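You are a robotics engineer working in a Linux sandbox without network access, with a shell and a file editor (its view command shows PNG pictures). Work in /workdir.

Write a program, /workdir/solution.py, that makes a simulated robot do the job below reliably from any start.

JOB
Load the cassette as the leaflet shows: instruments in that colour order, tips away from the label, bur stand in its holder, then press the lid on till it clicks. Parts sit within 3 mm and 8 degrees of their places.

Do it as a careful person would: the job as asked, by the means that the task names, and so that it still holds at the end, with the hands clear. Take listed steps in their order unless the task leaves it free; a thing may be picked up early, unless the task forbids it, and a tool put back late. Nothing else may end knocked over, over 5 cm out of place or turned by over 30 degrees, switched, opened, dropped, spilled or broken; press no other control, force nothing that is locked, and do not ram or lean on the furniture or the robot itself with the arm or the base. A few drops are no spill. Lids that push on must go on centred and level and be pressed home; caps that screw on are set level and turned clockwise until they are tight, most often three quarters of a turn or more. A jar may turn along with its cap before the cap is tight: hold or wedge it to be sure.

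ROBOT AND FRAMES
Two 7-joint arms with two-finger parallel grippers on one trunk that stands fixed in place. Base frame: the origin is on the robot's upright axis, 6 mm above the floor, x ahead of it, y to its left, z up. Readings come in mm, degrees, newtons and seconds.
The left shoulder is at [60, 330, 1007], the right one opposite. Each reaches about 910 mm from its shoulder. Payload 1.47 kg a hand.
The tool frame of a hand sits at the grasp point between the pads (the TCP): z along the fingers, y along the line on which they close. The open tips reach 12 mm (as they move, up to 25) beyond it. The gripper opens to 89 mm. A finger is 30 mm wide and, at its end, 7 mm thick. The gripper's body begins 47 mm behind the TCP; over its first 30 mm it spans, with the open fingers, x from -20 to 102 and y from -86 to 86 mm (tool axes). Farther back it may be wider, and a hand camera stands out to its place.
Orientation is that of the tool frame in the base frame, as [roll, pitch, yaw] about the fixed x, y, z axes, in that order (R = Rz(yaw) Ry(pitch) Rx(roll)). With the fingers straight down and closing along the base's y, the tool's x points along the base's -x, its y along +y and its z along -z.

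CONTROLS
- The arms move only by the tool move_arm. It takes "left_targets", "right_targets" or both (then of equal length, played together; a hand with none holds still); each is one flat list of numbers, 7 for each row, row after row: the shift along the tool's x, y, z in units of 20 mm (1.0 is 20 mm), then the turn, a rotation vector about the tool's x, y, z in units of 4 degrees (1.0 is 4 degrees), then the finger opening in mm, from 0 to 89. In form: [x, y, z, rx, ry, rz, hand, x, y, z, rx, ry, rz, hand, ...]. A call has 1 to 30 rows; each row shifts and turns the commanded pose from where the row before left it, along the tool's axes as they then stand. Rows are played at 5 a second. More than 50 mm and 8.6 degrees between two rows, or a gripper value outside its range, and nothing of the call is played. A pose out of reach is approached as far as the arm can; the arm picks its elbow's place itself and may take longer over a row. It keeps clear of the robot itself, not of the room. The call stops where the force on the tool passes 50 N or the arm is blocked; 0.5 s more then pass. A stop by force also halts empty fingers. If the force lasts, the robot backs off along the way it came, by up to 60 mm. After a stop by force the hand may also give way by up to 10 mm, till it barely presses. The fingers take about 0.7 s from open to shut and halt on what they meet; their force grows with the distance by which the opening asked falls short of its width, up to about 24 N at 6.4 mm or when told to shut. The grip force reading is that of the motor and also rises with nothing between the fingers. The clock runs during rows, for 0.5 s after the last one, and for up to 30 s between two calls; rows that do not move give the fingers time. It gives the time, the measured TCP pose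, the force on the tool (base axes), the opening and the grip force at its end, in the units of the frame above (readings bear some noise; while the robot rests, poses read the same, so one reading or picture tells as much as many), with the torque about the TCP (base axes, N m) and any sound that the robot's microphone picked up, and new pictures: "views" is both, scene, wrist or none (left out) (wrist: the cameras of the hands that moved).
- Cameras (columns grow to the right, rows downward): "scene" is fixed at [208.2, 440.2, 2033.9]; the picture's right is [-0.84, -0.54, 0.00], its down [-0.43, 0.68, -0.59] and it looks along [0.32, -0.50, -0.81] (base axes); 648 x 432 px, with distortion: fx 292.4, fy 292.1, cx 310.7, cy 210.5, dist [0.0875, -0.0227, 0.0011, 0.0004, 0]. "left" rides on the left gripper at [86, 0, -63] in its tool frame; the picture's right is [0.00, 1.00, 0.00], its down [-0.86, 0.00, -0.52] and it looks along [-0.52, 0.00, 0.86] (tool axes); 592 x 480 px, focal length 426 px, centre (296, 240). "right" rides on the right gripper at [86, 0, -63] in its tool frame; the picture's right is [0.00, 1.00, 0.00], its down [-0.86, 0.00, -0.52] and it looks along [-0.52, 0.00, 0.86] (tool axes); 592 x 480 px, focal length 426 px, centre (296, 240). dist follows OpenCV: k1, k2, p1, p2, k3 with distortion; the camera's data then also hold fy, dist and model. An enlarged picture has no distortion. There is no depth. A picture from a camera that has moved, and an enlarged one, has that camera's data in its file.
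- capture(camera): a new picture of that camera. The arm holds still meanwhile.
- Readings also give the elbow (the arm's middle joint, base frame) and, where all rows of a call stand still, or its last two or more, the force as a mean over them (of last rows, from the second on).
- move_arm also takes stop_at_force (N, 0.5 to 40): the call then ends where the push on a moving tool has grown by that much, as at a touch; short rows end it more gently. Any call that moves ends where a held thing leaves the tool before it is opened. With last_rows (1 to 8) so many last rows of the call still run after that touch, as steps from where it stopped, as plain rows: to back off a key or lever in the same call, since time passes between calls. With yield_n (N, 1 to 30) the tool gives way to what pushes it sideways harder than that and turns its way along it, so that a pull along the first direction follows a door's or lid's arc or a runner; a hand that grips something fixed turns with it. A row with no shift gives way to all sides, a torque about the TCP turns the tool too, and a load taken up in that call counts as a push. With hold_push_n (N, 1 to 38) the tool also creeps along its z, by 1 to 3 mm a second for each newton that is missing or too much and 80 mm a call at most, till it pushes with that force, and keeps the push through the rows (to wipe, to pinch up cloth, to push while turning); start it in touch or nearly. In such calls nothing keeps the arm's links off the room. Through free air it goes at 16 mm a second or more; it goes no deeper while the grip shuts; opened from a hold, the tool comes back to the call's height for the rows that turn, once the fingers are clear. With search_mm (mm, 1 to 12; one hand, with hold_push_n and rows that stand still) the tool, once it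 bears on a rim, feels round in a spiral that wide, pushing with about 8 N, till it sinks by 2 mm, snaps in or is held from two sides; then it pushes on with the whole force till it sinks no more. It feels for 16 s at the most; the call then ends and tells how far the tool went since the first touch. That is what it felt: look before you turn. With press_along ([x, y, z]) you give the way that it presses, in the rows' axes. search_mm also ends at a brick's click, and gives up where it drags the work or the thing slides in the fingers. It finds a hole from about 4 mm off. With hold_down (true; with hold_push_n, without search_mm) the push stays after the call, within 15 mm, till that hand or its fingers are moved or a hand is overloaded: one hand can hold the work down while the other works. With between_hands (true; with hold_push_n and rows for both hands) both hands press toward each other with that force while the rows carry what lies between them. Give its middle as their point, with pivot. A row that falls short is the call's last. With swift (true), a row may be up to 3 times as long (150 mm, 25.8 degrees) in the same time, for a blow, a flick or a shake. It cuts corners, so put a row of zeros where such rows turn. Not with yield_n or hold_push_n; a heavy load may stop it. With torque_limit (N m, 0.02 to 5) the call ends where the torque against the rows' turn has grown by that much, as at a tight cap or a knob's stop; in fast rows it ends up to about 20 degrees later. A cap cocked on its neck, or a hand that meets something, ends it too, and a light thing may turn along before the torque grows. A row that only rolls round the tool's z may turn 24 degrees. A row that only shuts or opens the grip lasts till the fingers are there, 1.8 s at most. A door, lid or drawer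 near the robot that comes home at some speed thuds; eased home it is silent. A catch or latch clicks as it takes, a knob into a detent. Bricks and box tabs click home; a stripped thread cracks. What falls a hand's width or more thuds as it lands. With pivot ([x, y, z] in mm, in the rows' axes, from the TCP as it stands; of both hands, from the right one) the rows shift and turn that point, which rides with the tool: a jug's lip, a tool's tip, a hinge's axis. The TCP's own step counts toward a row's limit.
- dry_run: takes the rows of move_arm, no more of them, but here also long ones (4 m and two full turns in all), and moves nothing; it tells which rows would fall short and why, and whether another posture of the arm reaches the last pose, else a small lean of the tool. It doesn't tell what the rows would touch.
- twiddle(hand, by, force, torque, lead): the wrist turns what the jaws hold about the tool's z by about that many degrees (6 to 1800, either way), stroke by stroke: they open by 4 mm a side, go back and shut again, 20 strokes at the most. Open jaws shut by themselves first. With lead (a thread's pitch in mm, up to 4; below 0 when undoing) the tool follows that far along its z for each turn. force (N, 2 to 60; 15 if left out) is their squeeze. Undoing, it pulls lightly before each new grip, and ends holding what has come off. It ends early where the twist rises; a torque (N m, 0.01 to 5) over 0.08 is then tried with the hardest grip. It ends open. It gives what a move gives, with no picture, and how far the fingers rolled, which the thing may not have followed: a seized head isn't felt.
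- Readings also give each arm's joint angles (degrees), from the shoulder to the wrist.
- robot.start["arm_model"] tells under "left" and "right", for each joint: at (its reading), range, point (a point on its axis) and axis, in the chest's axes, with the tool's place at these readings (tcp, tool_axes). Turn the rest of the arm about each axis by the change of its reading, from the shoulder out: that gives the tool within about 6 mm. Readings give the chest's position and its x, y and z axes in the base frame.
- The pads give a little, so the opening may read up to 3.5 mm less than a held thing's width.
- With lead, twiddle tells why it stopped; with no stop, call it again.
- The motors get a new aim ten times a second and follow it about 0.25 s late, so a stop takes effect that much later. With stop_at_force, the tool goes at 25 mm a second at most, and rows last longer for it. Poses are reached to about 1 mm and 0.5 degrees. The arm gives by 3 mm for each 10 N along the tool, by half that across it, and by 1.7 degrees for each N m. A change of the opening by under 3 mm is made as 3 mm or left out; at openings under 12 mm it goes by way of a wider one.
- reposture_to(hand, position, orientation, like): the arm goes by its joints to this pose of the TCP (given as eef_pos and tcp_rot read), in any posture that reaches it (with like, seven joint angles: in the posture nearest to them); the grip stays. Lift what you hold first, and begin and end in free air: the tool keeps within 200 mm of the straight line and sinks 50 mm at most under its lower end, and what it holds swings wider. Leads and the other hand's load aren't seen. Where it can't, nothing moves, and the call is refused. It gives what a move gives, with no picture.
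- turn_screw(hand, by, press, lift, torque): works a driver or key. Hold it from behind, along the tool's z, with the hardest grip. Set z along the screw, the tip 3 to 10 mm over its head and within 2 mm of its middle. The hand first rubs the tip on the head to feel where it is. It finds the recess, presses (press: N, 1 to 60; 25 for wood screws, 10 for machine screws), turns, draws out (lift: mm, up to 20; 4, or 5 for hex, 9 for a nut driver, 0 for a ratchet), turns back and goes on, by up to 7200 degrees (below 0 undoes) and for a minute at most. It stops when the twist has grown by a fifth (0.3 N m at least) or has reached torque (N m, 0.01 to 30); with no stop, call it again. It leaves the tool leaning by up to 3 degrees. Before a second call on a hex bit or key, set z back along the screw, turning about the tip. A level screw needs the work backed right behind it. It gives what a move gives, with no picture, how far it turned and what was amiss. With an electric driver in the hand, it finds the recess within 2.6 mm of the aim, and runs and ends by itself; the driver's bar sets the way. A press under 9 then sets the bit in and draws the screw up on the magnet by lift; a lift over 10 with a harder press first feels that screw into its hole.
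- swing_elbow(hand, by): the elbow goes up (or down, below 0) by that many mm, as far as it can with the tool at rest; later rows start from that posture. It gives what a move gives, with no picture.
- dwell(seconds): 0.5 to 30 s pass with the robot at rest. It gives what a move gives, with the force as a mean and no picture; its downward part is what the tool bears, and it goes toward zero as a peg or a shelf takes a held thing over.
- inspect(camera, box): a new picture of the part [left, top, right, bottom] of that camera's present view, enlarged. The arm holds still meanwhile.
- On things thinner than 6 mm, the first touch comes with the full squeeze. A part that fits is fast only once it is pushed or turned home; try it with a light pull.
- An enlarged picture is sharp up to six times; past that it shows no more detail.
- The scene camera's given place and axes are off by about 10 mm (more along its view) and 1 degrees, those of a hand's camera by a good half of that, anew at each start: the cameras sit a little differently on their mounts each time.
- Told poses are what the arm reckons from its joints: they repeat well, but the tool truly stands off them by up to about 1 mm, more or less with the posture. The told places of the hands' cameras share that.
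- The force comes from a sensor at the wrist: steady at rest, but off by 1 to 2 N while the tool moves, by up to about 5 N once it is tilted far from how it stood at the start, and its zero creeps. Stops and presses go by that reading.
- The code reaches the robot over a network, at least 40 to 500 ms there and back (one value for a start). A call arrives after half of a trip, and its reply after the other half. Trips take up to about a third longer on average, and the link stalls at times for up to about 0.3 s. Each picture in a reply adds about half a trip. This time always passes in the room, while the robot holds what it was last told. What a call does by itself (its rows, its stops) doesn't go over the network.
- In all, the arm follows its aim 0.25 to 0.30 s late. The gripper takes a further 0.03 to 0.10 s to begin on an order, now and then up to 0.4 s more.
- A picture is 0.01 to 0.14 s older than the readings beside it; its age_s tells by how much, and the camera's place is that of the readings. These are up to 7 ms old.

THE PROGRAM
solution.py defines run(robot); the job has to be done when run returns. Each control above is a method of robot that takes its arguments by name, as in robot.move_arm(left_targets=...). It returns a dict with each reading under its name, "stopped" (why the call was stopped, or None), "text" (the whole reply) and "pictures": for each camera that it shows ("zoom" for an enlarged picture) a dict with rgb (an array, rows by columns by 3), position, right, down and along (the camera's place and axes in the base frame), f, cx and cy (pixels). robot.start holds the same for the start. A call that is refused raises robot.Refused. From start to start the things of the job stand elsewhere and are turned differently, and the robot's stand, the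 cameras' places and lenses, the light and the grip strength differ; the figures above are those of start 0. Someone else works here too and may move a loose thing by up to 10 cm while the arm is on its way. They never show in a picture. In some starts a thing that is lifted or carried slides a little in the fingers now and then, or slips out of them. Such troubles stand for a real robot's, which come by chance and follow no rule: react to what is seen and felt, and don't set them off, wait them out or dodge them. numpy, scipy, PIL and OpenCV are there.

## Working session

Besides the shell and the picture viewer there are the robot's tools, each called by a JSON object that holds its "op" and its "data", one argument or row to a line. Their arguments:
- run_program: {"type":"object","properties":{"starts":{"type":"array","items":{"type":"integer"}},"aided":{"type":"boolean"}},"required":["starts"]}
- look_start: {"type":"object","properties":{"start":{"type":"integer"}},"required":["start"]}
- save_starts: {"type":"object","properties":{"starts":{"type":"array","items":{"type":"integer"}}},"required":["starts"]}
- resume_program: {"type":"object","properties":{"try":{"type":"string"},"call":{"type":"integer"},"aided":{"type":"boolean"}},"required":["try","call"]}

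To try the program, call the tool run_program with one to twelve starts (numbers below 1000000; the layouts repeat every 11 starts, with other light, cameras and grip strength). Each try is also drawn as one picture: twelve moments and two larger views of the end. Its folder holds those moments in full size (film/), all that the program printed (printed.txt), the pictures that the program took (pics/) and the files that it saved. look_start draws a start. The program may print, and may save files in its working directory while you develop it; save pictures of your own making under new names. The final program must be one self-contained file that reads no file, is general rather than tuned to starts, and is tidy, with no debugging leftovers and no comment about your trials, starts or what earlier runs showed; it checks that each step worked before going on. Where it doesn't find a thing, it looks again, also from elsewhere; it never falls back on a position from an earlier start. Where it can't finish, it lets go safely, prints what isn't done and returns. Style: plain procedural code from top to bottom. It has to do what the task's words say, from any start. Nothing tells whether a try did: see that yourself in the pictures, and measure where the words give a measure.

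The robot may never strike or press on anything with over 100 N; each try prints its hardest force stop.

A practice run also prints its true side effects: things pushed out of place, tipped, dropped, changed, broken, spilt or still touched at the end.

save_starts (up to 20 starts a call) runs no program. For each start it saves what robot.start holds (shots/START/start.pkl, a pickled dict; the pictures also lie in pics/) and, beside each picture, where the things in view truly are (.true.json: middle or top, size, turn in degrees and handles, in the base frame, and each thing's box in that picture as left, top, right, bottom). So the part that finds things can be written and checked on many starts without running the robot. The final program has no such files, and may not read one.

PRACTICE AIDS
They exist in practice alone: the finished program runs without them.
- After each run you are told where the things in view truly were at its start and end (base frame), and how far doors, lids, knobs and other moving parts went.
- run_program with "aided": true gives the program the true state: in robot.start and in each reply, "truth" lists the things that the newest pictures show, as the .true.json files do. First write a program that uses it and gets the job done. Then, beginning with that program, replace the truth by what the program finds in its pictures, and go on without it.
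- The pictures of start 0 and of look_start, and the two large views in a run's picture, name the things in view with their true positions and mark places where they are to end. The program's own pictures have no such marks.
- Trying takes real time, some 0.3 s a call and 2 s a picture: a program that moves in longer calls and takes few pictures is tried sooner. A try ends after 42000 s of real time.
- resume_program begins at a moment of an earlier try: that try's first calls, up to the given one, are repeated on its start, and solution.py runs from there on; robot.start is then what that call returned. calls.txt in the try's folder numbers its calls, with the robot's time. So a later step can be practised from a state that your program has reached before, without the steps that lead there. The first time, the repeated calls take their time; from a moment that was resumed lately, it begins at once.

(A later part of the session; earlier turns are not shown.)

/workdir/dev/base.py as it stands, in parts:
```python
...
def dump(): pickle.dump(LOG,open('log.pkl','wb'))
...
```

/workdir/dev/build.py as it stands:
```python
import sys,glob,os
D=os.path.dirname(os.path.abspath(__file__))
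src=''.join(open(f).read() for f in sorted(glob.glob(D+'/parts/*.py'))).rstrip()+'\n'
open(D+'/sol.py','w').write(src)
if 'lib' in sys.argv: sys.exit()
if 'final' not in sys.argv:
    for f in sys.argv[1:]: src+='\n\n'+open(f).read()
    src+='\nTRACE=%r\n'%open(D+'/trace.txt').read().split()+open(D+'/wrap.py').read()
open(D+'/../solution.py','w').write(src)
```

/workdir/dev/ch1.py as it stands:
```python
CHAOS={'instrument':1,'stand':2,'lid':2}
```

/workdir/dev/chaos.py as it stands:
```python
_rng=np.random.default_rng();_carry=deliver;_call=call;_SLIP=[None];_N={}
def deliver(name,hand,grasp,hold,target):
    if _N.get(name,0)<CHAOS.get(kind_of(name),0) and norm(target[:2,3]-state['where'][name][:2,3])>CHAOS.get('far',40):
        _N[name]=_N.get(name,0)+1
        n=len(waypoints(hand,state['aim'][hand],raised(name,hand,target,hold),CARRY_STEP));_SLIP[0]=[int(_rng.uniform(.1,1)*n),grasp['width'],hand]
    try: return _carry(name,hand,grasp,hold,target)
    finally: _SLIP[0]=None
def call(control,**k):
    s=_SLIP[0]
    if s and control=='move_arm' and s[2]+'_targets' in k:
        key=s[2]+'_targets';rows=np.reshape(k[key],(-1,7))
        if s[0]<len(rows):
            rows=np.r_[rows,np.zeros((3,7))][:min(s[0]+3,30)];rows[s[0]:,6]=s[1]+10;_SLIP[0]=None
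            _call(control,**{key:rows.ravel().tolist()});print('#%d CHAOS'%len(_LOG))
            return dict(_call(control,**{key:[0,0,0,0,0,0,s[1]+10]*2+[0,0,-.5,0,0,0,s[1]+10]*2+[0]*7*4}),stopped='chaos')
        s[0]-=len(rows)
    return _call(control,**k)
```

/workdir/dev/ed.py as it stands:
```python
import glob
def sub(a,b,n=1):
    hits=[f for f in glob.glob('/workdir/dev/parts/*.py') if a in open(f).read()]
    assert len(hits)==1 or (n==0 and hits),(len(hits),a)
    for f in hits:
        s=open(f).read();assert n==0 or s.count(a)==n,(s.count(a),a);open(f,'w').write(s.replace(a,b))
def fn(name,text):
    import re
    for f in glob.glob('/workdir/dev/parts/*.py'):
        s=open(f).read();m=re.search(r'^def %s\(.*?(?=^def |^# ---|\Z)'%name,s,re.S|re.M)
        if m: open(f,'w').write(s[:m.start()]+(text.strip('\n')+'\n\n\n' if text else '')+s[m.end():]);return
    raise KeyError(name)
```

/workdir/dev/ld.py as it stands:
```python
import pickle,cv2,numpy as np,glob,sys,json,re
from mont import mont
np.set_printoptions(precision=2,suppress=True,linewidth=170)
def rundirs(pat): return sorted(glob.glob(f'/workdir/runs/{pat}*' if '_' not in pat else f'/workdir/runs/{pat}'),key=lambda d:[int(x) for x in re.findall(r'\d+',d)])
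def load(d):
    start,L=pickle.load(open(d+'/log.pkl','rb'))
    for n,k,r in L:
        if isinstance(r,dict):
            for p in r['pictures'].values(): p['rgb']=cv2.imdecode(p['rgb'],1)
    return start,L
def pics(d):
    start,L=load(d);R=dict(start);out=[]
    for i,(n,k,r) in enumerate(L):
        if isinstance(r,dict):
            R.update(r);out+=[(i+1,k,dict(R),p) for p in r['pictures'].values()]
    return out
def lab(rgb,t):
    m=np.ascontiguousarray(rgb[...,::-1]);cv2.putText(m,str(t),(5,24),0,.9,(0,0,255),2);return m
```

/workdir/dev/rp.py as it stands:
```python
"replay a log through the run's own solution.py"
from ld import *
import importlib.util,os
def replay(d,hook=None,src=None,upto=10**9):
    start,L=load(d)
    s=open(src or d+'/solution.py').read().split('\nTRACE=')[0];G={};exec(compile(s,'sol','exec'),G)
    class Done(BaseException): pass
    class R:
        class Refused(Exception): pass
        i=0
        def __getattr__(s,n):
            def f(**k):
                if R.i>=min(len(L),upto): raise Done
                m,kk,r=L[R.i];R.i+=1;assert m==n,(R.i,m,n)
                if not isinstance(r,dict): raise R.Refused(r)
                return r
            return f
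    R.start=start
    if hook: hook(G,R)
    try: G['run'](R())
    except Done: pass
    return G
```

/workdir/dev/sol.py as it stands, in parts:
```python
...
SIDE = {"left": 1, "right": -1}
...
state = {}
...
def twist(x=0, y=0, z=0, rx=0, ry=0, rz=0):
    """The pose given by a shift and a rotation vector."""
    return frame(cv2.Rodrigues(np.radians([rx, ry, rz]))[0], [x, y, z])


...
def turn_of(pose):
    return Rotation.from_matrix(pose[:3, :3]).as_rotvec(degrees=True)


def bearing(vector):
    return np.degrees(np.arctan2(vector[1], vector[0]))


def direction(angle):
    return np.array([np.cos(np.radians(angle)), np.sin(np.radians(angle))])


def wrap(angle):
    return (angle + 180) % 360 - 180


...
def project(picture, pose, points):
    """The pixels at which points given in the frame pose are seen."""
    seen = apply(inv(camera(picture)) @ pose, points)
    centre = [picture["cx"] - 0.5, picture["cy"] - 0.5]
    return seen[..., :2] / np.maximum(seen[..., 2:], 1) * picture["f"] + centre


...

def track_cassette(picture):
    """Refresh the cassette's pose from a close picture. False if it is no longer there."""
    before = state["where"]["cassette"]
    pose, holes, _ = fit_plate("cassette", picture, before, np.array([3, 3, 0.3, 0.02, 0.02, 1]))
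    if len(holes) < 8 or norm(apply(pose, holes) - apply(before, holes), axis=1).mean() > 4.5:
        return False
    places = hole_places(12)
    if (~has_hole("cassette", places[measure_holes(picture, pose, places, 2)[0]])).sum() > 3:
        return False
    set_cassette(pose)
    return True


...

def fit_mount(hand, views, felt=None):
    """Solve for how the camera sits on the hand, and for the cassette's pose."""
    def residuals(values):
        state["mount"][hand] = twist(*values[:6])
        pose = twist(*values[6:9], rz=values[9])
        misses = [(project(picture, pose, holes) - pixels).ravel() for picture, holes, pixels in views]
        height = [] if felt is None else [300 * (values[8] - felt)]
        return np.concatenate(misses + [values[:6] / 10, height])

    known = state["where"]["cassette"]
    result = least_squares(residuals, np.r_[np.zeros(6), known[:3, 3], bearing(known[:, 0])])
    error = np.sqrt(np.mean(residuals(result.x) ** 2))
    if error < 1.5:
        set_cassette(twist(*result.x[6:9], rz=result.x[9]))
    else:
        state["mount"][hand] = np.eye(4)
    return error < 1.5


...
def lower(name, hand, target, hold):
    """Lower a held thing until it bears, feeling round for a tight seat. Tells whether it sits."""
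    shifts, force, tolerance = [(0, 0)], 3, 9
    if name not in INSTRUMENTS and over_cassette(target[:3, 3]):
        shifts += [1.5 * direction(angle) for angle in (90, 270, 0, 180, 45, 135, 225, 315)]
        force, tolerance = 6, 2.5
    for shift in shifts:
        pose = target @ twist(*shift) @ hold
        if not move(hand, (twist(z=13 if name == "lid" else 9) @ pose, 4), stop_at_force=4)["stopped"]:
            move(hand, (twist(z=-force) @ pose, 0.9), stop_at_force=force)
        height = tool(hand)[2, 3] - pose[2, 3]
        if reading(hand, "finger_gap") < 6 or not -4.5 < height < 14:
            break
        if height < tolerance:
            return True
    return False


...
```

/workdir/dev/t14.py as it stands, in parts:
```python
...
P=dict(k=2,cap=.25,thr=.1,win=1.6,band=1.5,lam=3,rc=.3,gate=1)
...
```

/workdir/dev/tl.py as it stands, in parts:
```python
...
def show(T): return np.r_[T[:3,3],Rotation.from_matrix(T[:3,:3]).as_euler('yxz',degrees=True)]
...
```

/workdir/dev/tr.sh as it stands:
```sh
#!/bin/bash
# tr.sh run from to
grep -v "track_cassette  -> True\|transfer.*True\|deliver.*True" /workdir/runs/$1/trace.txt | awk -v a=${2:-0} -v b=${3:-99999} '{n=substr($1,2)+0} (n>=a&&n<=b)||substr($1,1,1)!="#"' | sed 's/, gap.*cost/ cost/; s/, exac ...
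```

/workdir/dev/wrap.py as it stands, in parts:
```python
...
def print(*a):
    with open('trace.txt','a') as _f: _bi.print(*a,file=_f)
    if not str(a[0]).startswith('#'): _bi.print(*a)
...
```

```bash
cd /workdir/dev && cat > t36.py <<'EOF'
from tl import *
d='/workdir/runs/025_start34';st,L=pickle.load(open(d+'/log.pkl','rb'))
for i in list(range(198,212))+list(range(333,351)):
    n,k,r=L[i];print(i+1,*[r.get('left_'+x) for x in('eef_pos','ft_force')],[(t['centre'],t['yaw'],t['tilt'],t['foot_top_z']) for t in r.get('truth') or [] if 'cassette' in t['name']],r.get('heard')) if r.get('stopped') or i<201 or i>344 else 0
print(show(pickle.load(open(d+'/state.pkl','rb'))['where']['cassette']))
EOF
python3 t36.py; ./tr.sh 025_start34 193 | grep "examine lid\|plan lid\|pick_up lid" | head -5;  ./tr.sh 024_start34 0 80 | grep "feel\|plan blue" | head -4
```

```text
199 [648.4, 429.2, 784.0] [0.2, -0.5, 0.5] [([661.0, 165.0, 755.0], 175.0, 0, [738.0, 772.0]), ([649.0, 431.0, 757.0], -6.0, 0, [742.0, 772.0])] None
200 [648.0, 429.3, 826.9] [0.2, -0.5, -3.4] [([661.0, 165.0, 755.0], 175.0, 0, [738.0, 772.0]), ([649.0, 431.0, 796.0], -6.0, 0, [781.0, 812.0])] None
201 [659.9, 164.1, 827.0] [0.0, -0.1, -3.4] [([661.0, 165.0, 755.0], 175.0, 0, [738.0, 772.0]), ([661.0, 165.0, 797.0], -7.0, 0, [781.0, 812.0])] None
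203 [660.5, 164.2, 817.7] [0.5, -0.3, -2.0] [([661.0, 165.0, 755.0], 175.0, 0, [738.0, 772.0]), ([662.0, 165.0, 788.0], -7.0, 0, [772.0, 803.0])] None
205 [660.0, 162.1, 817.5] [0.6, -0.3, -1.7] [([661.0, 165.0, 755.0], 175.0, 0, [738.0, 772.0]), ([661.0, 164.0, 787.0], -6.0, 0, [772.0, 803.0])] None
207 [659.3, 165.9, 817.8] [-0.5, -0.5, -1.8] [([661.0, 165.0, 755.0], 175.0, 0, [738.0, 772.0]), ([661.0, 167.0, 787.0], -7.0, 0, [772.0, 803.0])] None
209 [658.6, 163.8, 817.9] [0.6, -0.2, -2.0] [([661.0, 165.0, 755.0], 175.0, 0, [738.0, 772.0]), ([660.0, 165.0, 788.0], -7.0, 0, [772.0, 803.0])] None
211 [661.2, 163.2, 817.8] [-0.3, 0.1, -1.4] [([661.0, 165.0, 755.0], 175.0, 0, [738.0, 772.0]), ([663.0, 165.0, 788.0], -7.0, 0, [772.0, 803.0])] None
338 [660.4, 164.5, 799.8] [0.3, -0.4, -2.4] [([661.0, 165.0, 755.0], 174.0, 0, [738.0, 772.0]), ([661.0, 165.0, 779.0], -6.0, 0, [764.0, 794.0])] None
344 [660.0, 164.9, 817.8] [0.1, -0.4, 0.3] [([661.0, 165.0, 755.0], 174.0, 0, [738.0, 772.0]), ([661.0, 165.0, 779.0], -6.0, 0, [764.0, 794.0])] None
346 [660.3, 164.8, 817.4] [-9.9, 2.9, 23.6] [([661.0, 165.0, 755.0], 174.0, 0, [738.0, 772.0]), ([661.0, 165.0, 779.0], -6.0, 0, [764.0, 794.0])] None
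347 [660.0, 164.8, 816.4] [-14.4, 4.5, 31.4] [([661.0, 165.0, 755.0], 174.0, 0, [738.0, 772.0]), ([661.0, 165.0, 778.0], -6.0, 0, [763.0, 793.0])] snap
348 [658.7, 164.1, 846.6] [0.4, -0.5, -0.2] [([661.0, 165.0, 755.0], 174.0, 0, [738.0, 772.0]), ([661.0, 165.0, 778.0], -6.0, 0, [763.0, 793.0])] None
349 [659.3, 163.4, 866.9] [0.4, -0.2, -0.4] [([661.0, 165.0, 755.0], 174.0, 0, [738.0, 772.0]), ([661.0, 165.0, 778.0], -6.0, 0, [763.0, 793.0])] None
350 [559.5, 579.2, 980.2] [0.5, -0.7, 0.0] [([661.0, 165.0, 755.0], 174.0, 0, [738.0, 772.0]), ([661.0, 165.0, 778.0], -6.0, 0, [763.0, 793.0])] None
351 None None [([661.0, 165.0, 755.0], 174.0, 0, [738.0, 772.0]), ([661.0, 165.0, 778.0], -6.0, 0, [763.0, 793.0])] None
[659.75 164.1  742.66   0.     0.   172.41]
#193 plan lid -> (left, {pose:<-0.0 -0.0 29.0 180.0 0.0 -0.0>, width:14 cost:0.00}, <660.2 163.8 774.9 0.0 0.0 172.8>) 
#195 examine lid left -> True <648.6 429.3 754.4 -0.2 0.1 173.4>
#195 plan lid -> (left, {pose:<-0.0 -0.0 29.0 180.0 0.0 -0.0>, width:14 cost:0.00}, <660.2 163.8 774.9 0.0 0.0 172.8>) 
#200  pick_up lid left -> <0.3 -0.0 29.6 179.7 0.0 -0.0> 
#228 examine lid left -> True <647.6 430.1 754.3 -0.2 0.1 172.2>
#17 feel_floor left -> None 
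#33 feel_floor right -> 743.60 
#46 plan blue -> (left, {pose:<5.0 -1.3 18.8 -162.0 -15.0 -90.0>, width:12 cost:0.31}, <811.0 157.5 757.4 0.0 0.0 175.8>) 
#51 plan blue -> (left, {pose:<3.6 -68.8 20.3 -168.0 -10.0 -90.0>, width:12 cost:6.00}, <811.0 157.5 757.4 0.0 0.0 175.8>) 
```

```bash
cd /workdir/dev && cat > t37.py <<'EOF'
from tl import *
from rp import replay
out={}
def hook(G,R):
    fm=G['fit_mount'];tc=G['track_cassette']
    def fit_mount(hand,views,*felt):
        r=fm(hand,views,*felt)
        if felt and r: out.setdefault(d,{})[hand]=dict(views=[({k:v for k,v in p.items() if not(isinstance(v,np.ndarray) and v.size>100)},h,px) for p,h,px in views],felt=felt[0],pose=G['state']['where']['cassette'].copy(),mount=G['state']['mount'][hand].copy())
        return r
    def stop(): raise RuntimeError('x')
    G.update(fit_mount=fit_mount,read_leaflet=stop,clear_hand=lambda h:0,print=lambda *a:0)
for d in [x for r in sys.argv[2:] for x in rundirs(r)]:
    try: replay(d,hook,upto=60)
    except Exception as e: print(d,repr(e))
    st=pickle.load(open(d+'/log.pkl','rb'))[0];out[d]['truth']=[t for t in st['truth'] if 'open' in t['name']][0]
pickle.dump(out,open('/tmp/cal%s.pkl'%sys.argv[1],'wb'))
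EOF
(timeout 570 python3 t37.py a 016 017 >/tmp/a.log 2>&1 &  timeout 570 python3 t37.py b 018 021 024 >/tmp/b.log 2>&1; wait); cat /tmp/a.log /tmp/b.log; cat > t38.py <<'EOF'
from tl import *
np.set_printoptions(precision=1,suppress=True,linewidth=200)
O={**pickle.load(open('/tmp/cala.pkl','rb')),**pickle.load(open('/tmp/calb.pkl','rb'))}
for d,o in O.items():
    t=o['truth'];e=lambda P:np.r_[P[:3,3]-t['centre']+[0,0,11.7],wrap(bearing(P[:,0])-t['yaw'])]
    print(d[-11:].replace('_start','_'),*[x for h in SIDE for x in (e(o[h]['pose']),'' if o[h]['felt'] else 'NOFEEL',np.r_[o[h]['mount'][:3,3],turn_of(o[h]['mount'])][[1,5]])])
EOF
python3 t38.py; sed -n 1,60p parts/20_pictures.py
```

```text
/016_1 [-0.4 -0.  -1.1  0.3]  [ 0.7 -0.7] [ 0.1  0.  -0.3 -0.1]  [-4.4  0.2]
/016_2 [ 0.7  0.1  0.5 -0.4]  [-2.8 -0.9] [-0.1 -0.3 -0.1 -0.4] NOFEEL [ 2.7 -0.2]
/016_3 [-0.9  0.5 -0.1 -0.3]  [3.6 0.3] [-0.6  0.1 -0.1  0.2]  [ 4.4 -0.2]
/016_6 [-0.5 -0.3 -0.1  0.2]  [-0.8 -0. ] [-0.4  0.  -0.2  0. ]  [-1.   0.6]
/016_7 [-0.5  0.4 -1.   0.2]  [-5.  -0.6] [-0.  -0.  -0.5 -0.5] NOFEEL [-1.1  0.7]
/016_8 [ 0.2  0.1 -0.2 -0.1] NOFEEL [ 3.3 -0.2] [-44.9  49.4  -0.4   1.3] NOFEEL [ 1.7 -1. ]
/016_9 [-0.1 -0.2  0.3 -0.1]  [2.9 1.1] [-0.5 -0.1 -0.3  0.6]  [ 1.9 -0.3]
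016_10 [ 0.2  0.7 -0.6  0.5]  [ 4.7 -0.1] [-0.1  0.2 -0.5  0.3]  [-0.7 -0.1]
/017_1 [-0.4  0.1 -1.   0.1]  [ 0.9 -0.6] [ 0.  -0.  -0.1 -0. ]  [-4.1  0.1]
/017_2 [ 0.8  0.1  0.4 -0.6]  [-2.8 -0.7] [-0.1 -0.3 -0.5 -0.4]  [ 2.3 -0.2]
/017_7 [-0.6  0.7 -1.   0.1]  [-5.  -0.5] [-0.3 -0.  -0.3 -0.2]  [-1.2  0.3]
017_17 [-0.1 -0.3  0.2 -0.1]  [5.5 0.2] [-0.5 -0.5 -0.1 -0.1]  [-2.3  0.3]
017_22 [-0.3 -0.1 -0.2  0.1]  [ 7.2 -0.3] [-0.2  0.3 -0.1  0. ]  [ 1.4 -0.1]
017_26 [ 0.2 -0.6  0.3 -0.1]  [-0.2 -0.2] [ 0.4  0.4  0.9 -0.5]  [ 3.1 -0.1]
/018_7 [-0.5  0.6 -1.1 -0.1]  [-5.  -0.2] [-0.1  0.1 -0.6  0.4]  [-1.2 -0.3]
018_22 [-0.3 -0.1 -0.4  0.3]  [ 7.2 -0.5] [-0.3  0.2 -0.  -0.1]  [1.3 0. ]
021_30 [ 0.5  0.3 -0.5 -0.2]  [5.  0.3] [ 0.7 -0.2 -0.6  0.2]  [ 1.  -0.6]
021_31 [-0.3  0.3 -0.6  0.4]  [-0.2 -0.4] [-0.4  0.4 -0.7  0.5]  [ 3.5 -0.4]
021_32 [ 0.   0.  -0.6 -0. ]  [6.2 0.4] [-0.1  0.4 -0.2  0.7]  [ 2.9 -0.4]
021_33 [-0.4  0.1 -0.4 -0.5]  [-1.9  0.3] [-0.   0.1 -0.2  0. ]  [ 1.2 -0.3]
024_34 [-1.4 -1.  -0.5 -1.9] NOFEEL [0.4 1.4] [-0.7  0.5  0.3 -0.2]  [ 3.3 -0.2]
024_35 [ 1.7  0.9 -0.2 -0.2]  [ 2. -0.] [ 0.3 -0.4 -0.8 -0. ]  [2.8 0.1]
024_36 [ 0.2  0.2 -0.3  0.4]  [4.5 0.2] [ 0.2  0.2 -0.7  0.5] NOFEEL [ 1.4 -0.3]
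024_37 [ 0.6 -0.4  0.6 -0.6]  [5.9 0.3] [-0.3  0.2  0.1 -0.5]  [1.6 0.5]
024_38 [ 0.5 -0.4 -0.6 -0.4] NOFEEL [ 0.8 -0.8] [-57.  -17.   -0.1  -2.7]  [-1.5  0.2]
024_39 [-1.1 -0.6 -0.7  1. ]  [ 5.3 -0.8] [-0.3 -0.6 -0.5  0.7]  [ 9.1 -0.5]
# ---------------------------------------------------------------- pictures

def prepare(shot, hand):
    """Add a balanced copy, the camera's told pose and the fingers' state to a camera's shot."""
    rgb = cv2.GaussianBlur(shot["rgb"].astype(np.float32), (0, 0), 0.8)
    pixels = rgb[::4, ::4].reshape(-1, 3)
    greys = pixels[(pixels.min(1) > 0.7 * pixels.max(1)) & (pixels.max(1) < 250)]
    if len(greys) > 100:
        white = greys[greys.sum(1) >= np.percentile(greys.sum(1), 90)].mean(0)
        rgb = np.maximum(rgb * white.mean() / white, rgb * ramp(rgb, 235, 36))  # clipped stays so
    axes = Rotation.from_matrix(np.c_[shot["right"], shot["down"], shot["along"]]).as_matrix()
    return dict(shot, hand=hand, balanced=rgb, told=frame(axes, shot["position"]),
                grey=rgb @ np.float32([0.6, 0.4, 0]), maps={},
                tool=tool(hand), gap=float(reading(hand, "finger_gap")))


def look(hand):
    return prepare(call("capture", camera=hand)["pictures"][hand], hand)


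def camera(picture):
    return picture["told"] @ state["mount"][picture["hand"]]


def project(picture, pose, points):
    """The pixels at which points given in the frame pose are seen."""
    seen = apply(inv(camera(picture)) @ pose, points)
    centre = [picture["cx"] - 0.5, picture["cy"] - 0.5]
    return seen[..., :2] / np.maximum(seen[..., 2:], 1) * picture["f"] + centre


def sample(image, pixels, outside=np.nan):
    return ndimage.map_coordinates(image, [pixels[..., 1], pixels[..., 0]], order=1, cval=outside)


def rise(image, pixels, step):
    """How much an image rises at these pixels, from a step back to a step on."""
    return np.nan_to_num(sample(image, pixels + step) - sample(image, pixels - step))


def cover(picture, mask, pose, corners):
    """Clear the part of the mask that a convex body hides."""
    pixels = np.clip(project(picture, pose, corners), -5000, 5000).round().astype(np.int32)
    cv2.fillConvexPoly(mask, cv2.convexHull(pixels), 0)


def unhidden(picture):
    """1 where the fingers leave the view free, else 0."""
    mask = np.ones(picture["grey"].shape, np.float32)
    inner, tip = picture["gap"] / 2, fingertip(picture["gap"])
    for (back, thick, half), side in itertools.product(FINGER, (-1, 1)):
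        ys = [side * (inner - 1), side * (inner + thick + 4)]
        cover(picture, mask, picture["tool"], grid([-half - 2, half + 2], ys, [tip - back + 2, -40]))
    return mask


def ramp(values, middle, width):
    return np.clip((values - middle) / width + 0.5, 0, 1)
```

```bash
cd /workdir/dev && cat > t39.py <<'EOF'
from tl import *
np.set_printoptions(precision=2,suppress=True,linewidth=200)
O={**pickle.load(open('/tmp/cala.pkl','rb')),**pickle.load(open('/tmp/calb.pkl','rb'))}
for d,o in O.items():
  for h in SIDE:
    c=o[h];state['mount'][h]=c['mount']
    r=np.array([np.sqrt(np.mean((project(p,c['pose'],H)-px)**2)) for p,H,px in c['views']])
    if r.max()>.6 or len(r)<5: print(d[-11:],h,r,[len(v[1]) for v in c['views']],[v[0].get('age_s') for v in c['views']],np.r_[c['mount'][:3,3],turn_of(c['mount'])])
for run in('024_start34','024_start35'):
  st,L=pickle.load(open('/workdir/runs/%s/log.pkl'%run,'rb'))
  for i,(n,k,r) in enumerate(L[:19]):
    if n=='capture': print(i+1,np.array(L[i-1][2]['left_eef_pos']),np.array(L[i-1][2]['left_tcp_rot']),np.array(L[i-1][2]['left_joint angles']),L[i-1][2]['t'])
EOF
python3 t39.py
```

```text
/016_start9 right [0.46 0.17 0.44 0.31 0.65] [92, 92, 91, 92, 87] [0.048, 0.054, 0.037, 0.044, 0.027] [-0.76  1.94 -0.8   0.07 -0.09 -0.34]
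4 [560.  580.  979.9] [-179.9   -0.1   30. ] [-26.   16.7  -0.5  93.5   0.   69.7   3.5] 12.8
7 [691.5 204.8 899.4] [179.9  -3.  111.3] [ 13.4  39.6  -1.9  71.6  -1.4  70.4 123.6] 25.7
9 [685.4 152.8 901.5] [179.8 -25.8  46.4] [ 21.   31.9   2.1  88.5 -31.5  54.   86.6] 30.0
11 [720.4 168.9 902.3] [-179.9  -10.   -13.8] [ -1.5  39.2  21.7  77.5 -16.5  56.2   8.8] 34.1
13 [696.3 198.2 901.5] [179.8 -26.1 -73.8] [-31.9  42.1  48.6  89.6  -7.9  49.4 -63.8] 38.2
15 [678.2 148.5 898.8] [ 179.9   -2.7 -138.6] [ -12.6   48.7   46.7   70.   -31.8   75.9 -106.8] 42.6
17 [604.3 237.1 816.8] [-179.9   -0.1   -5.9] [-12.9  28.6  25.1 107.7 -16.3  47.1  14.8] 49.1
4 [559.8 580.  979.9] [179.8  -0.1  30.1] [-25.5  16.7  -1.3  93.6   0.6  69.6   3.1] 13.2
7 [688.3  56.5 900.3] [-179.8   -3.1   99.1] [ 22.7  53.3   3.7  48.   -5.5  80.7 125. ] 25.8
9 [671.    6.3 901. ] [179.9 -26.2  34.1] [ 32.5  40.8   3.4  74.5 -31.5  58.8  84.2] 30.1
11 [709.2  14.1 902.7] [179.9 -10.  -26.2] [ 13.3  50.6  23.5  58.5 -20.1  64.2   8.3] 34.2
13 [692.3  48.9 901.6] [179.9 -26.  -85.8] [-14.2  51.5  49.5  74.9 -15.3  55.5 -59.9] 38.3
15 [663.8   4.7 899.6] [ 180.    -2.8 -150.7] [   9.4   59.6   44.5   47.2  -34.8   84.8 -110.5] 42.6
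17 [638.2 134.1 825.5] [-180.     0.   -95.3] [-11.6  43.   39.5  89.6 -30.6  58.6 -58.6] 46.5
```

```bash
cd /workdir/dev && cat > t40.py <<'EOF'
from tl import *
np.set_printoptions(precision=2,suppress=True,linewidth=200)
O={**pickle.load(open('/tmp/cala.pkl','rb')),**pickle.load(open('/tmp/calb.pkl','rb'))}
def fit(h,c,wt,wr,wtilt):
    def res(v):
        state['mount'][h]=twist(*v[:6]);pose=twist(*v[6:9],rx=v[10],ry=v[11])@twist(rz=v[9])
        return np.concatenate([(project(p,pose,H)-px).ravel() for p,H,px in c['views']]+[v[:3]*wt,v[3:6]*wr,v[10:]*wtilt,[] if c['felt'] is None else [300*(v[8]-c['felt'])]])
    r=least_squares(res,np.r_[np.zeros(6),c['pose'][:3,3],bearing(c['pose'][:,0]),0,0]);return r.x,np.sqrt(np.mean(r.fun**2))
for w in[(.1,.1,1e4),(.1,.1,1),(.6,4,1e4),(.6,4,5),(1,8,5),(1,8,1e4)]:
    E=[];D=[]
    for d,o in O.items():
        t=o['truth'];e=[]
        for h in SIDE:
            v,r=fit(h,o[h],*w);x=np.r_[v[6:9]-t['centre']+[0,0,12],wrap(v[9]-t['yaw']),r,v[10:]]
            if abs(x[0])<20: E.append(x);e.append(x)
            if h=='left' and d[-2:] in('34','35','39'): print('   ',d[-2:],x,v[:6])
        if len(e)==2: D.append(e[0]-e[1])
    E=np.array(E);D=np.array(D);print(w,'rms',np.sqrt((E**2).mean(0)),'max',abs(E).max(0)[:4],'L-R',D.std(0)[:4])
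EOF
python3 t40.py
```

```text
    34 [-1.41 -0.99 -0.24 -1.9   0.32  0.    0.  ] [ 4.94  0.44 -8.08 -0.09 -0.64  1.44]
    35 [ 1.66  0.89  0.1  -0.21  0.28  0.   -0.  ] [ 5.05  1.99 -4.18  0.23  0.39 -0.01]
    39 [-1.1  -0.62 -0.4   1.01  0.23 -0.    0.  ] [ -3.87   5.29 -15.07   0.12   0.3   -0.76]
(0.1, 0.1, 10000.0) rms [0.52 0.38 0.44 0.46 0.24 0.   0.  ] max [1.66 0.99 1.2  1.9 ] L-R [0.53 0.58 0.5  0.5 ]
    34 [-1.43 -1.01 -0.24 -2.17  0.3   0.26  0.09] [ 5.27  0.49 -8.07 -0.08 -0.71  1.71]
    35 [ 1.63  0.89  0.1  -0.35  0.26  0.02 -0.19] [ 5.36  2.05 -4.17  0.24  0.32  0.12]
    39 [-1.05 -0.64 -0.4   1.22  0.22 -0.11  0.12] [ -4.21   5.21 -15.05   0.1    0.38  -0.97]
(0.1, 0.1, 1) rms [0.51 0.38 0.44 0.56 0.23 0.09 0.08] max [1.63 1.01 1.2  2.17] L-R [0.52 0.58 0.5  0.55]
    34 [-1.28 -1.03 -0.33 -0.95  0.39  0.    0.  ] [ 3.46  0.32 -7.99 -0.09 -0.31  0.55]
    35 [ 1.66  0.89  0.1  -0.21  0.31  0.   -0.  ] [ 5.02  1.86 -4.15  0.2   0.4  -0.02]
    39 [-1.18 -0.54 -0.4   0.45  0.4  -0.    0.  ] [ -3.01   4.96 -15.03   0.06   0.11  -0.23]
(0.6, 4, 10000.0) rms [0.51 0.38 0.44 0.37 0.29 0.   0.  ] max [1.66 1.03 1.2  0.95] L-R [0.53 0.58 0.52 0.22]
    34 [-1.26 -1.05 -0.33 -1.01  0.38  0.14  0.1 ] [ 3.51  0.31 -7.97 -0.1  -0.32  0.6 ]
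    35 [ 1.63  0.89  0.1  -0.24  0.3   0.01 -0.16] [ 5.15  1.9  -4.16  0.21  0.37  0.01]
    39 [-1.16 -0.54 -0.4   0.49  0.4  -0.05  0.09] [ -3.09   4.92 -15.02   0.05   0.13  -0.27]
(0.6, 4, 5) rms [0.51 0.38 0.44 0.39 0.29 0.06 0.07] max [1.63 1.05 1.2  1.01] L-R [0.52 0.58 0.52 0.23]
    34 [-1.19 -1.06 -0.48 -0.56  0.45  0.11  0.11] [ 2.68  0.24 -7.8  -0.1  -0.14  0.18]
    35 [ 1.63  0.89  0.1  -0.25  0.37  0.01 -0.16] [ 5.2   1.66 -4.11  0.16  0.36  0.02]
    39 [-1.19 -0.51 -0.4   0.27  0.59 -0.04  0.09] [ -2.65   4.52 -14.92  -0.03   0.03  -0.07]
(1, 8, 5) rms [0.5  0.38 0.45 0.4  0.37 0.06 0.06] max [1.63 1.06 1.2  1.05] L-R [0.51 0.58 0.54 0.26]
    34 [-1.22 -1.05 -0.47 -0.55  0.46  0.    0.  ] [ 2.68  0.26 -7.82 -0.09 -0.14  0.16]
    35 [ 1.66  0.89  0.1  -0.24  0.38  0.   -0.  ] [ 5.12  1.63 -4.11  0.15  0.37  0.01]
    39 [-1.21 -0.51 -0.4   0.26  0.59 -0.    0.  ] [ -2.62   4.55 -14.93  -0.02   0.03  -0.06]
(1, 8, 10000.0) rms [0.51 0.38 0.45 0.39 0.38 0.   0.  ] max [1.66 1.05 1.2  1.05] L-R [0.53 0.59 0.54 0.26]
```

```bash
cd /workdir/dev && cat > /tmp/e8.py <<'EOF'
from ed import *
sub('misses + [values[:6] / 10, height]','misses + [0.3 * values[:3], 5 * values[3:6], height]')
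sub('''    shifts, force, tolerance = [(0, 0)], 3, 9''','''    shifts, force, tolerance = [twist()], 3, 9''')
sub('''        shifts += [1.5 * direction(angle) for angle in (90, 270, 0, 180, 45, 135, 225, 315)]
''','''        shifts += [twist(*1.5 * direction(angle)) for angle in (90, 270, 0, 180, 45, 135, 225, 315)]
        shifts += [twist(rz=-1.2), twist(rz=1.2)]
''')
sub('pose = target @ twist(*shift) @ hold','pose = target @ shift @ hold')
EOF
PYTHONPATH=. python3 /tmp/e8.py; python3 build.py chaos.py ch1.py; python3 -m pyflakes sol.py
```

```text
python3.13: No module named pyflakes
```

{"op": "run_program", "data": {
  "starts": [34,35,38,40,41,42],
  "aided": true
}}

```text
start 34: the program ran to its end; ended at 1604 s after 632 calls; force stops 0; side effects: none; picture: runs/026_start34/film.png
truly, at the start (base frame, mm): open instrument cassette middle [704.0, 165.0, 755.0], turned 176.0 degrees; blue mouth mirror middle [726.0, -119.0, 758.0], turned 179.0 degrees; yellow dental probe middle [633.0, -117.0, 758.0], turned -1.0 degrees; green gum probe middle [788.0, -120.0, 758.0], turned 179.0 degrees; orange spoon excavator middle [571.0, -115.0, 758.0], turned 179.0 degrees; red filling plugger middle [664.0, -119.0, 758.0], turned -1.0 degrees; purple ball burnisher middle [757.0, -121.0, 758.0], turned -1.0 degrees; pink hand scaler middle [602.0, -116.0, 758.0], turned 179.0 degrees; black cement spatula middle [695.0, -118.0, 758.0], turned 179.0 degrees; gold bur stand middle [826.0, -54.0, 755.0], turned -171.0 degrees; cassette lid middle [649.0, 430.0, 757.0], turned -5.0 degrees; white instrument board middle [704.0, -118.0, 749.0], turned -91.0 degrees; blue lid board middle [649.0, 430.0, 743.0], turned -95.0 degrees
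truly, at the end (base frame, mm): open instrument cassette middle [704.0, 165.0, 755.0], turned 176.0 degrees; blue mouth mirror middle [811.0, 158.0, 758.0], turned -4.0 degrees; yellow dental probe middle [786.0, 159.0, 757.0], turned 101.0 degrees; green gum probe middle [762.0, 163.0, 757.0], turned 176.0 degrees; orange spoon excavator middle [737.0, 163.0, 757.0], turned 176.0 degrees; red filling plugger middle [712.0, 167.0, 757.0], turned 175.0 degrees; purple ball burnisher middle [687.0, 170.0, 757.0], turned 176.0 degrees; pink hand scaler middle [662.0, 168.0, 757.0], turned -86.0 degrees; black cement spatula middle [637.0, 171.0, 757.0], turned 175.0 degrees; gold bur stand middle [601.0, 173.0, 758.0], turned -4.0 degrees; cassette lid middle [704.0, 165.0, 778.0], turned -4.0 degrees; blue lid board middle [649.0, 430.0, 743.0], turned -95.0 degrees; teal t-shirt middle [721.0, 834.0, 741.0], its own corners (two of the hem, then the upper outer ends) [[493.0, 613.0, 740.0], [436.0, 973.0, 741.0], [804.0, 1125.0, 741.0], [889.0, 583.0, 741.0]], the middle of its top edge [942.0, 869.0, 740.0], 100% lying open
The cassette is loaded and its lid has clicked home.
END t 1603.2 calls 632 cpu 284

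start 35: the program ran to its end; ended at 1291 s after 538 calls; force stops 0; side effects: none; picture: runs/026_start35/film.png
truly, at the start (base frame, mm): open instrument cassette middle [689.0, 23.0, 764.0], turned -95.0 degrees; blue mouth mirror middle [729.0, -255.0, 766.0], turned -180.0 degrees; yellow dental probe middle [636.0, -255.0, 766.0], turned 0.0 degrees; green gum probe middle [791.0, -255.0, 766.0], turned -180.0 degrees; orange spoon excavator middle [574.0, -254.0, 767.0], turned -180.0 degrees; red filling plugger middle [667.0, -257.0, 767.0], turned 0.0 degrees; purple ball burnisher middle [760.0, -257.0, 767.0], turned 0.0 degrees; pink hand scaler middle [605.0, -255.0, 767.0], turned -180.0 degrees; black cement spatula middle [698.0, -255.0, 767.0], turned -180.0 degrees; gold bur stand middle [835.0, -255.0, 763.0], turned 0.0 degrees; cassette lid middle [691.0, 328.0, 766.0], turned 16.0 degrees; white instrument board middle [707.0, -255.0, 757.0], turned -90.0 degrees; blue lid board middle [691.0, 328.0, 752.0], turned -74.0 degrees
truly, at the end (base frame, mm): open instrument cassette middle [689.0, 23.0, 764.0], turned -95.0 degrees; blue mouth mirror middle [700.0, 131.0, 765.0], turned -95.0 degrees; yellow dental probe middle [697.0, 106.0, 766.0], turned 0.0 degrees; green gum probe middle [696.0, 82.0, 766.0], turned 2.0 degrees; orange spoon excavator middle [693.0, 56.0, 766.0], turned -95.0 degrees; red filling plugger middle [688.0, 31.0, 766.0], turned -176.0 degrees; purple ball burnisher middle [686.0, 7.0, 766.0], turned 85.0 degrees; pink hand scaler middle [687.0, -18.0, 766.0], turned -172.0 degrees; black cement spatula middle [684.0, -43.0, 766.0], turned -174.0 degrees; gold bur stand middle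 [680.0, -80.0, 766.0], turned -95.0 degrees; cassette lid middle [689.0, 23.0, 786.0], turned 85.0 degrees; teal t-shirt middle [785.0, 742.0, 749.0], its own corners (two of the hem, then the upper outer ends) [[543.0, 536.0, 748.0], [509.0, 900.0, 749.0], [886.0, 1027.0, 749.0], [937.0, 481.0, 749.0]], the middle of its top edge [1008.0, 763.0, 748.0], 100% lying open; blue lid board middle [691.0, 328.0, 752.0], turned -74.0 degrees; white instrument board middle [707.0, -255.0, 757.0], turned -90.0 degrees
The cassette is loaded and its lid has clicked home.
END t 1290.3 calls 538 cpu 114

start 38: the program ran to its end; ended at 1202 s after 560 calls; force stops 0; side effects: none; picture: runs/026_start38/film.png
truly, at the start (base frame, mm): open instrument cassette middle [688.0, 0.0, 764.0], turned -103.0 degrees; blue mouth mirror middle [703.0, -309.0, 766.0], turned -179.0 degrees; yellow dental probe middle [610.0, -311.0, 766.0], turned 1.0 degrees; green gum probe middle [765.0, -308.0, 766.0], turned -179.0 degrees; orange spoon excavator middle [548.0, -311.0, 767.0], turned -179.0 degrees; red filling plugger middle [641.0, -312.0, 767.0], turned 1.0 degrees; purple ball burnisher middle [734.0, -310.0, 767.0], turned 1.0 degrees; pink hand scaler middle [579.0, -311.0, 767.0], turned -179.0 degrees; black cement spatula middle [672.0, -309.0, 767.0], turned -179.0 degrees; gold bur stand middle [809.0, -307.0, 763.0], turned 1.0 degrees; cassette lid middle [721.0, 324.0, 766.0], turned -17.0 degrees; white instrument board middle [681.0, -309.0, 757.0], turned -89.0 degrees
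truly, at the end (base frame, mm): open instrument cassette middle [688.0, 1.0, 764.0], turned -103.0 degrees; blue mouth mirror middle [715.0, 106.0, 767.0], turned 77.0 degrees; yellow dental probe middle [707.0, 82.0, 766.0], turned -9.0 degrees; green gum probe middle [701.0, 57.0, 766.0], turned -103.0 degrees; orange spoon excavator middle [695.0, 33.0, 766.0], turned -103.0 degrees; red filling plugger middle [688.0, 9.0, 766.0], turned -104.0 degrees; purple ball burnisher middle [683.0, -16.0, 766.0], turned 76.0 degrees; pink hand scaler middle [679.0, -40.0, 766.0], turned 77.0 degrees; black cement spatula middle [673.0, -65.0, 766.0], turned -104.0 degrees; gold bur stand middle [664.0, -100.0, 766.0], turned 76.0 degrees; cassette lid middle [688.0, 1.0, 786.0], turned -103.0 degrees; white instrument board middle [681.0, -309.0, 757.0], turned -89.0 degrees; blue lid board middle [721.0, 324.0, 752.0], turned -107.0 degrees; teal t-shirt middle [861.0, 717.0, 749.0], its own corners (two of the hem, then the upper outer ends) [[599.0, 539.0, 749.0], [605.0, 904.0, 750.0], [993.0, 990.0, 750.0], [984.0, 441.0, 750.0]], the middle of its top edge [1085.0, 713.0, 748.0], 100% lying open
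The cassette is loaded and its lid has clicked home.
END t 1201.1 calls 560 cpu 118

start 40: the program ran to its end; ended at 172 s after 70 calls; force stops 0; side effects: none; picture: runs/026_start40/film.png
truly, at the start (base frame, mm): open instrument cassette middle [729.0, -64.0, 755.0], turned -78.0 degrees; blue mouth mirror middle [719.0, -351.0, 757.0], turned 175.0 degrees; yellow dental probe middle [627.0, -342.0, 757.0], turned -5.0 degrees; green gum probe middle [781.0, -356.0, 757.0], turned 175.0 degrees; orange spoon excavator middle [565.0, -336.0, 758.0], turned 175.0 degrees; red filling plugger middle [658.0, -347.0, 758.0], turned -5.0 degrees; purple ball burnisher middle [750.0, -355.0, 758.0], turned -5.0 degrees; pink hand scaler middle [596.0, -339.0, 758.0], turned 175.0 degrees; black cement spatula middle [689.0, -348.0, 758.0], turned 175.0 degrees; gold bur stand middle [912.0, -380.0, 750.0], turned -148.0 degrees; cassette lid middle [750.0, 234.0, 757.0], turned -4.0 degrees
truly, at the end (base frame, mm): open instrument cassette middle [729.0, -64.0, 755.0], turned -78.0 degrees; blue mouth mirror middle [719.0, -351.0, 757.0], turned 175.0 degrees; yellow dental probe middle [627.0, -342.0, 757.0], turned -5.0 degrees; green gum probe middle [781.0, -356.0, 757.0], turned 175.0 degrees; orange spoon excavator middle [565.0, -336.0, 758.0], turned 175.0 degrees; red filling plugger middle [658.0, -347.0, 758.0], turned -5.0 degrees; purple ball burnisher middle [750.0, -355.0, 758.0], turned -5.0 degrees; pink hand scaler middle [596.0, -339.0, 758.0], turned 175.0 degrees; black cement spatula middle [689.0, -348.0, 758.0], turned 175.0 degrees; gold bur stand middle [912.0, -380.0, 750.0], turned -148.0 degrees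; cassette lid middle [750.0, 234.0, 757.0], turned -4.0 degrees; white instrument board middle [698.0, -348.0, 748.0], turned -95.0 degrees; teal t-shirt middle [884.0, 635.0, 740.0], its own corners (two of the hem, then the upper outer ends) [[621.0, 457.0, 739.0], [627.0, 822.0, 740.0], [1016.0, 907.0, 741.0], [1006.0, 358.0, 741.0]], the middle of its top edge [1108.0, 631.0, 739.0], 100% lying open
Stopped: the leaflet cannot be read. Not done: loading the instruments, loading the bur stand, closing the lid.
END t 170.8 calls 70 cpu 12

start 41: the program ran to its end; ended at 758 s after 367 calls; force stops 0; side effects: none; picture: runs/026_start41/film.png
truly, at the start (base frame, mm): open instrument cassette middle [687.0, 14.0, 753.0], turned -26.0 degrees; blue mouth mirror middle [701.0, -274.0, 756.0], turned 175.0 degrees; yellow dental probe middle [609.0, -266.0, 756.0], turned -5.0 degrees; green gum probe middle [763.0, -280.0, 756.0], turned 175.0 degrees; orange spoon excavator middle [547.0, -259.0, 756.0], turned 175.0 degrees; red filling plugger middle [639.0, -270.0, 756.0], turned -5.0 degrees; purple ball burnisher middle [732.0, -279.0, 756.0], turned -5.0 degrees; pink hand scaler middle [578.0, -263.0, 756.0], turned 175.0 degrees; black cement spatula middle [670.0, -271.0, 756.0], turned 175.0 degrees; gold bur stand middle [808.0, -312.0, 753.0], turned 176.0 degrees; cassette lid middle [752.0, 301.0, 755.0], turned -11.0 degrees; white instrument board middle [679.0, -272.0, 747.0], turned -95.0 degrees
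truly, at the end (base frame, mm): open instrument cassette middle [687.0, 14.0, 753.0], turned -26.0 degrees; blue mouth mirror middle [591.0, 61.0, 755.0], turned -26.0 degrees; yellow dental probe middle [613.0, 50.0, 756.0], turned 153.0 degrees; green gum probe middle [635.0, 40.0, 755.0], turned -27.0 degrees; orange spoon excavator middle [658.0, 28.0, 755.0], turned -26.0 degrees; red filling plugger middle [679.0, 15.0, 756.0], turned -27.0 degrees; purple ball burnisher middle [701.0, 6.0, 756.0], turned 154.0 degrees; pink hand scaler middle [725.0, -5.0, 756.0], turned -26.0 degrees; black cement spatula middle [747.0, -15.0, 756.0], turned 154.0 degrees; gold bur stand middle [855.0, -99.0, 748.0], turned -37.0 degrees; cassette lid middle [752.0, 301.0, 755.0], turned -11.0 degrees; white instrument board middle [679.0, -272.0, 747.0], turned -95.0 degrees; blue lid board middle [752.0, 301.0, 741.0], turned -101.0 degrees; teal t-shirt middle [890.0, 690.0, 739.0], its own corners (two of the hem, then the upper outer ends) [[621.0, 522.0, 738.0], [640.0, 886.0, 739.0], [1031.0, 958.0, 739.0], [1003.0, 409.0, 739.0]], the middle of its top edge [1114.0, 678.0, 738.0], 100% lying open
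Stopped: the bur stand cannot be gripped where it lies. Not done: loading the bur stand, closing the lid.
END t 757.9 calls 367 cpu 78

start 42: the program ran to its end; ended at 979 s after 468 calls; force stops 0; side effects: none; picture: runs/026_start42/film.png
truly, at the start (base frame, mm): open instrument cassette middle [674.0, -42.0, 761.0], turned -102.0 degrees; blue mouth mirror middle [693.0, -348.0, 763.0], turned 179.0 degrees; yellow dental probe middle [600.0, -346.0, 763.0], turned -1.0 degrees; green gum probe middle [755.0, -349.0, 763.0], turned 179.0 degrees; orange spoon excavator middle [538.0, -344.0, 764.0], turned 179.0 degrees; red filling plugger middle [631.0, -348.0, 764.0], turned -1.0 degrees; purple ball burnisher middle [724.0, -350.0, 764.0], turned -1.0 degrees; pink hand scaler middle [569.0, -345.0, 764.0], turned 179.0 degrees; black cement spatula middle [662.0, -347.0, 764.0], turned 179.0 degrees; gold bur stand middle [923.0, -346.0, 756.0], turned -158.0 degrees; cassette lid middle [702.0, 242.0, 763.0], turned -6.0 degrees; blue lid board middle [702.0, 242.0, 749.0], turned -96.0 degrees; white instrument board middle [671.0, -347.0, 754.0], turned -91.0 degrees
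truly, at the end (base frame, mm): open instrument cassette middle [674.0, -42.0, 761.0], turned -102.0 degrees; blue mouth mirror middle [697.0, 64.0, 762.0], turned -102.0 degrees; yellow dental probe middle [691.0, 39.0, 763.0], turned 77.0 degrees; green gum probe middle [685.0, 15.0, 762.0], turned -102.0 degrees; black cement spatula middle [660.0, -107.0, 763.0], turned -102.0 degrees; gold bur stand middle [652.0, -144.0, 763.0], turned 78.0 degrees; cassette lid middle [674.0, -42.0, 783.0], turned 78.0 degrees; white instrument board middle [671.0, -347.0, 754.0], turned -91.0 degrees; teal t-shirt middle [862.0, 645.0, 746.0], its own corners (two of the hem, then the upper outer ends) [[598.0, 469.0, 745.0], [608.0, 834.0, 746.0], [997.0, 916.0, 746.0], [982.0, 367.0, 746.0]], the middle of its top edge [1086.0, 639.0, 745.0], 100% lying open; blue lid board middle [702.0, 242.0, 749.0], turned -96.0 degrees
The cassette is loaded and its lid has clicked home.
END t 979.0 calls 468 cpu 83
```

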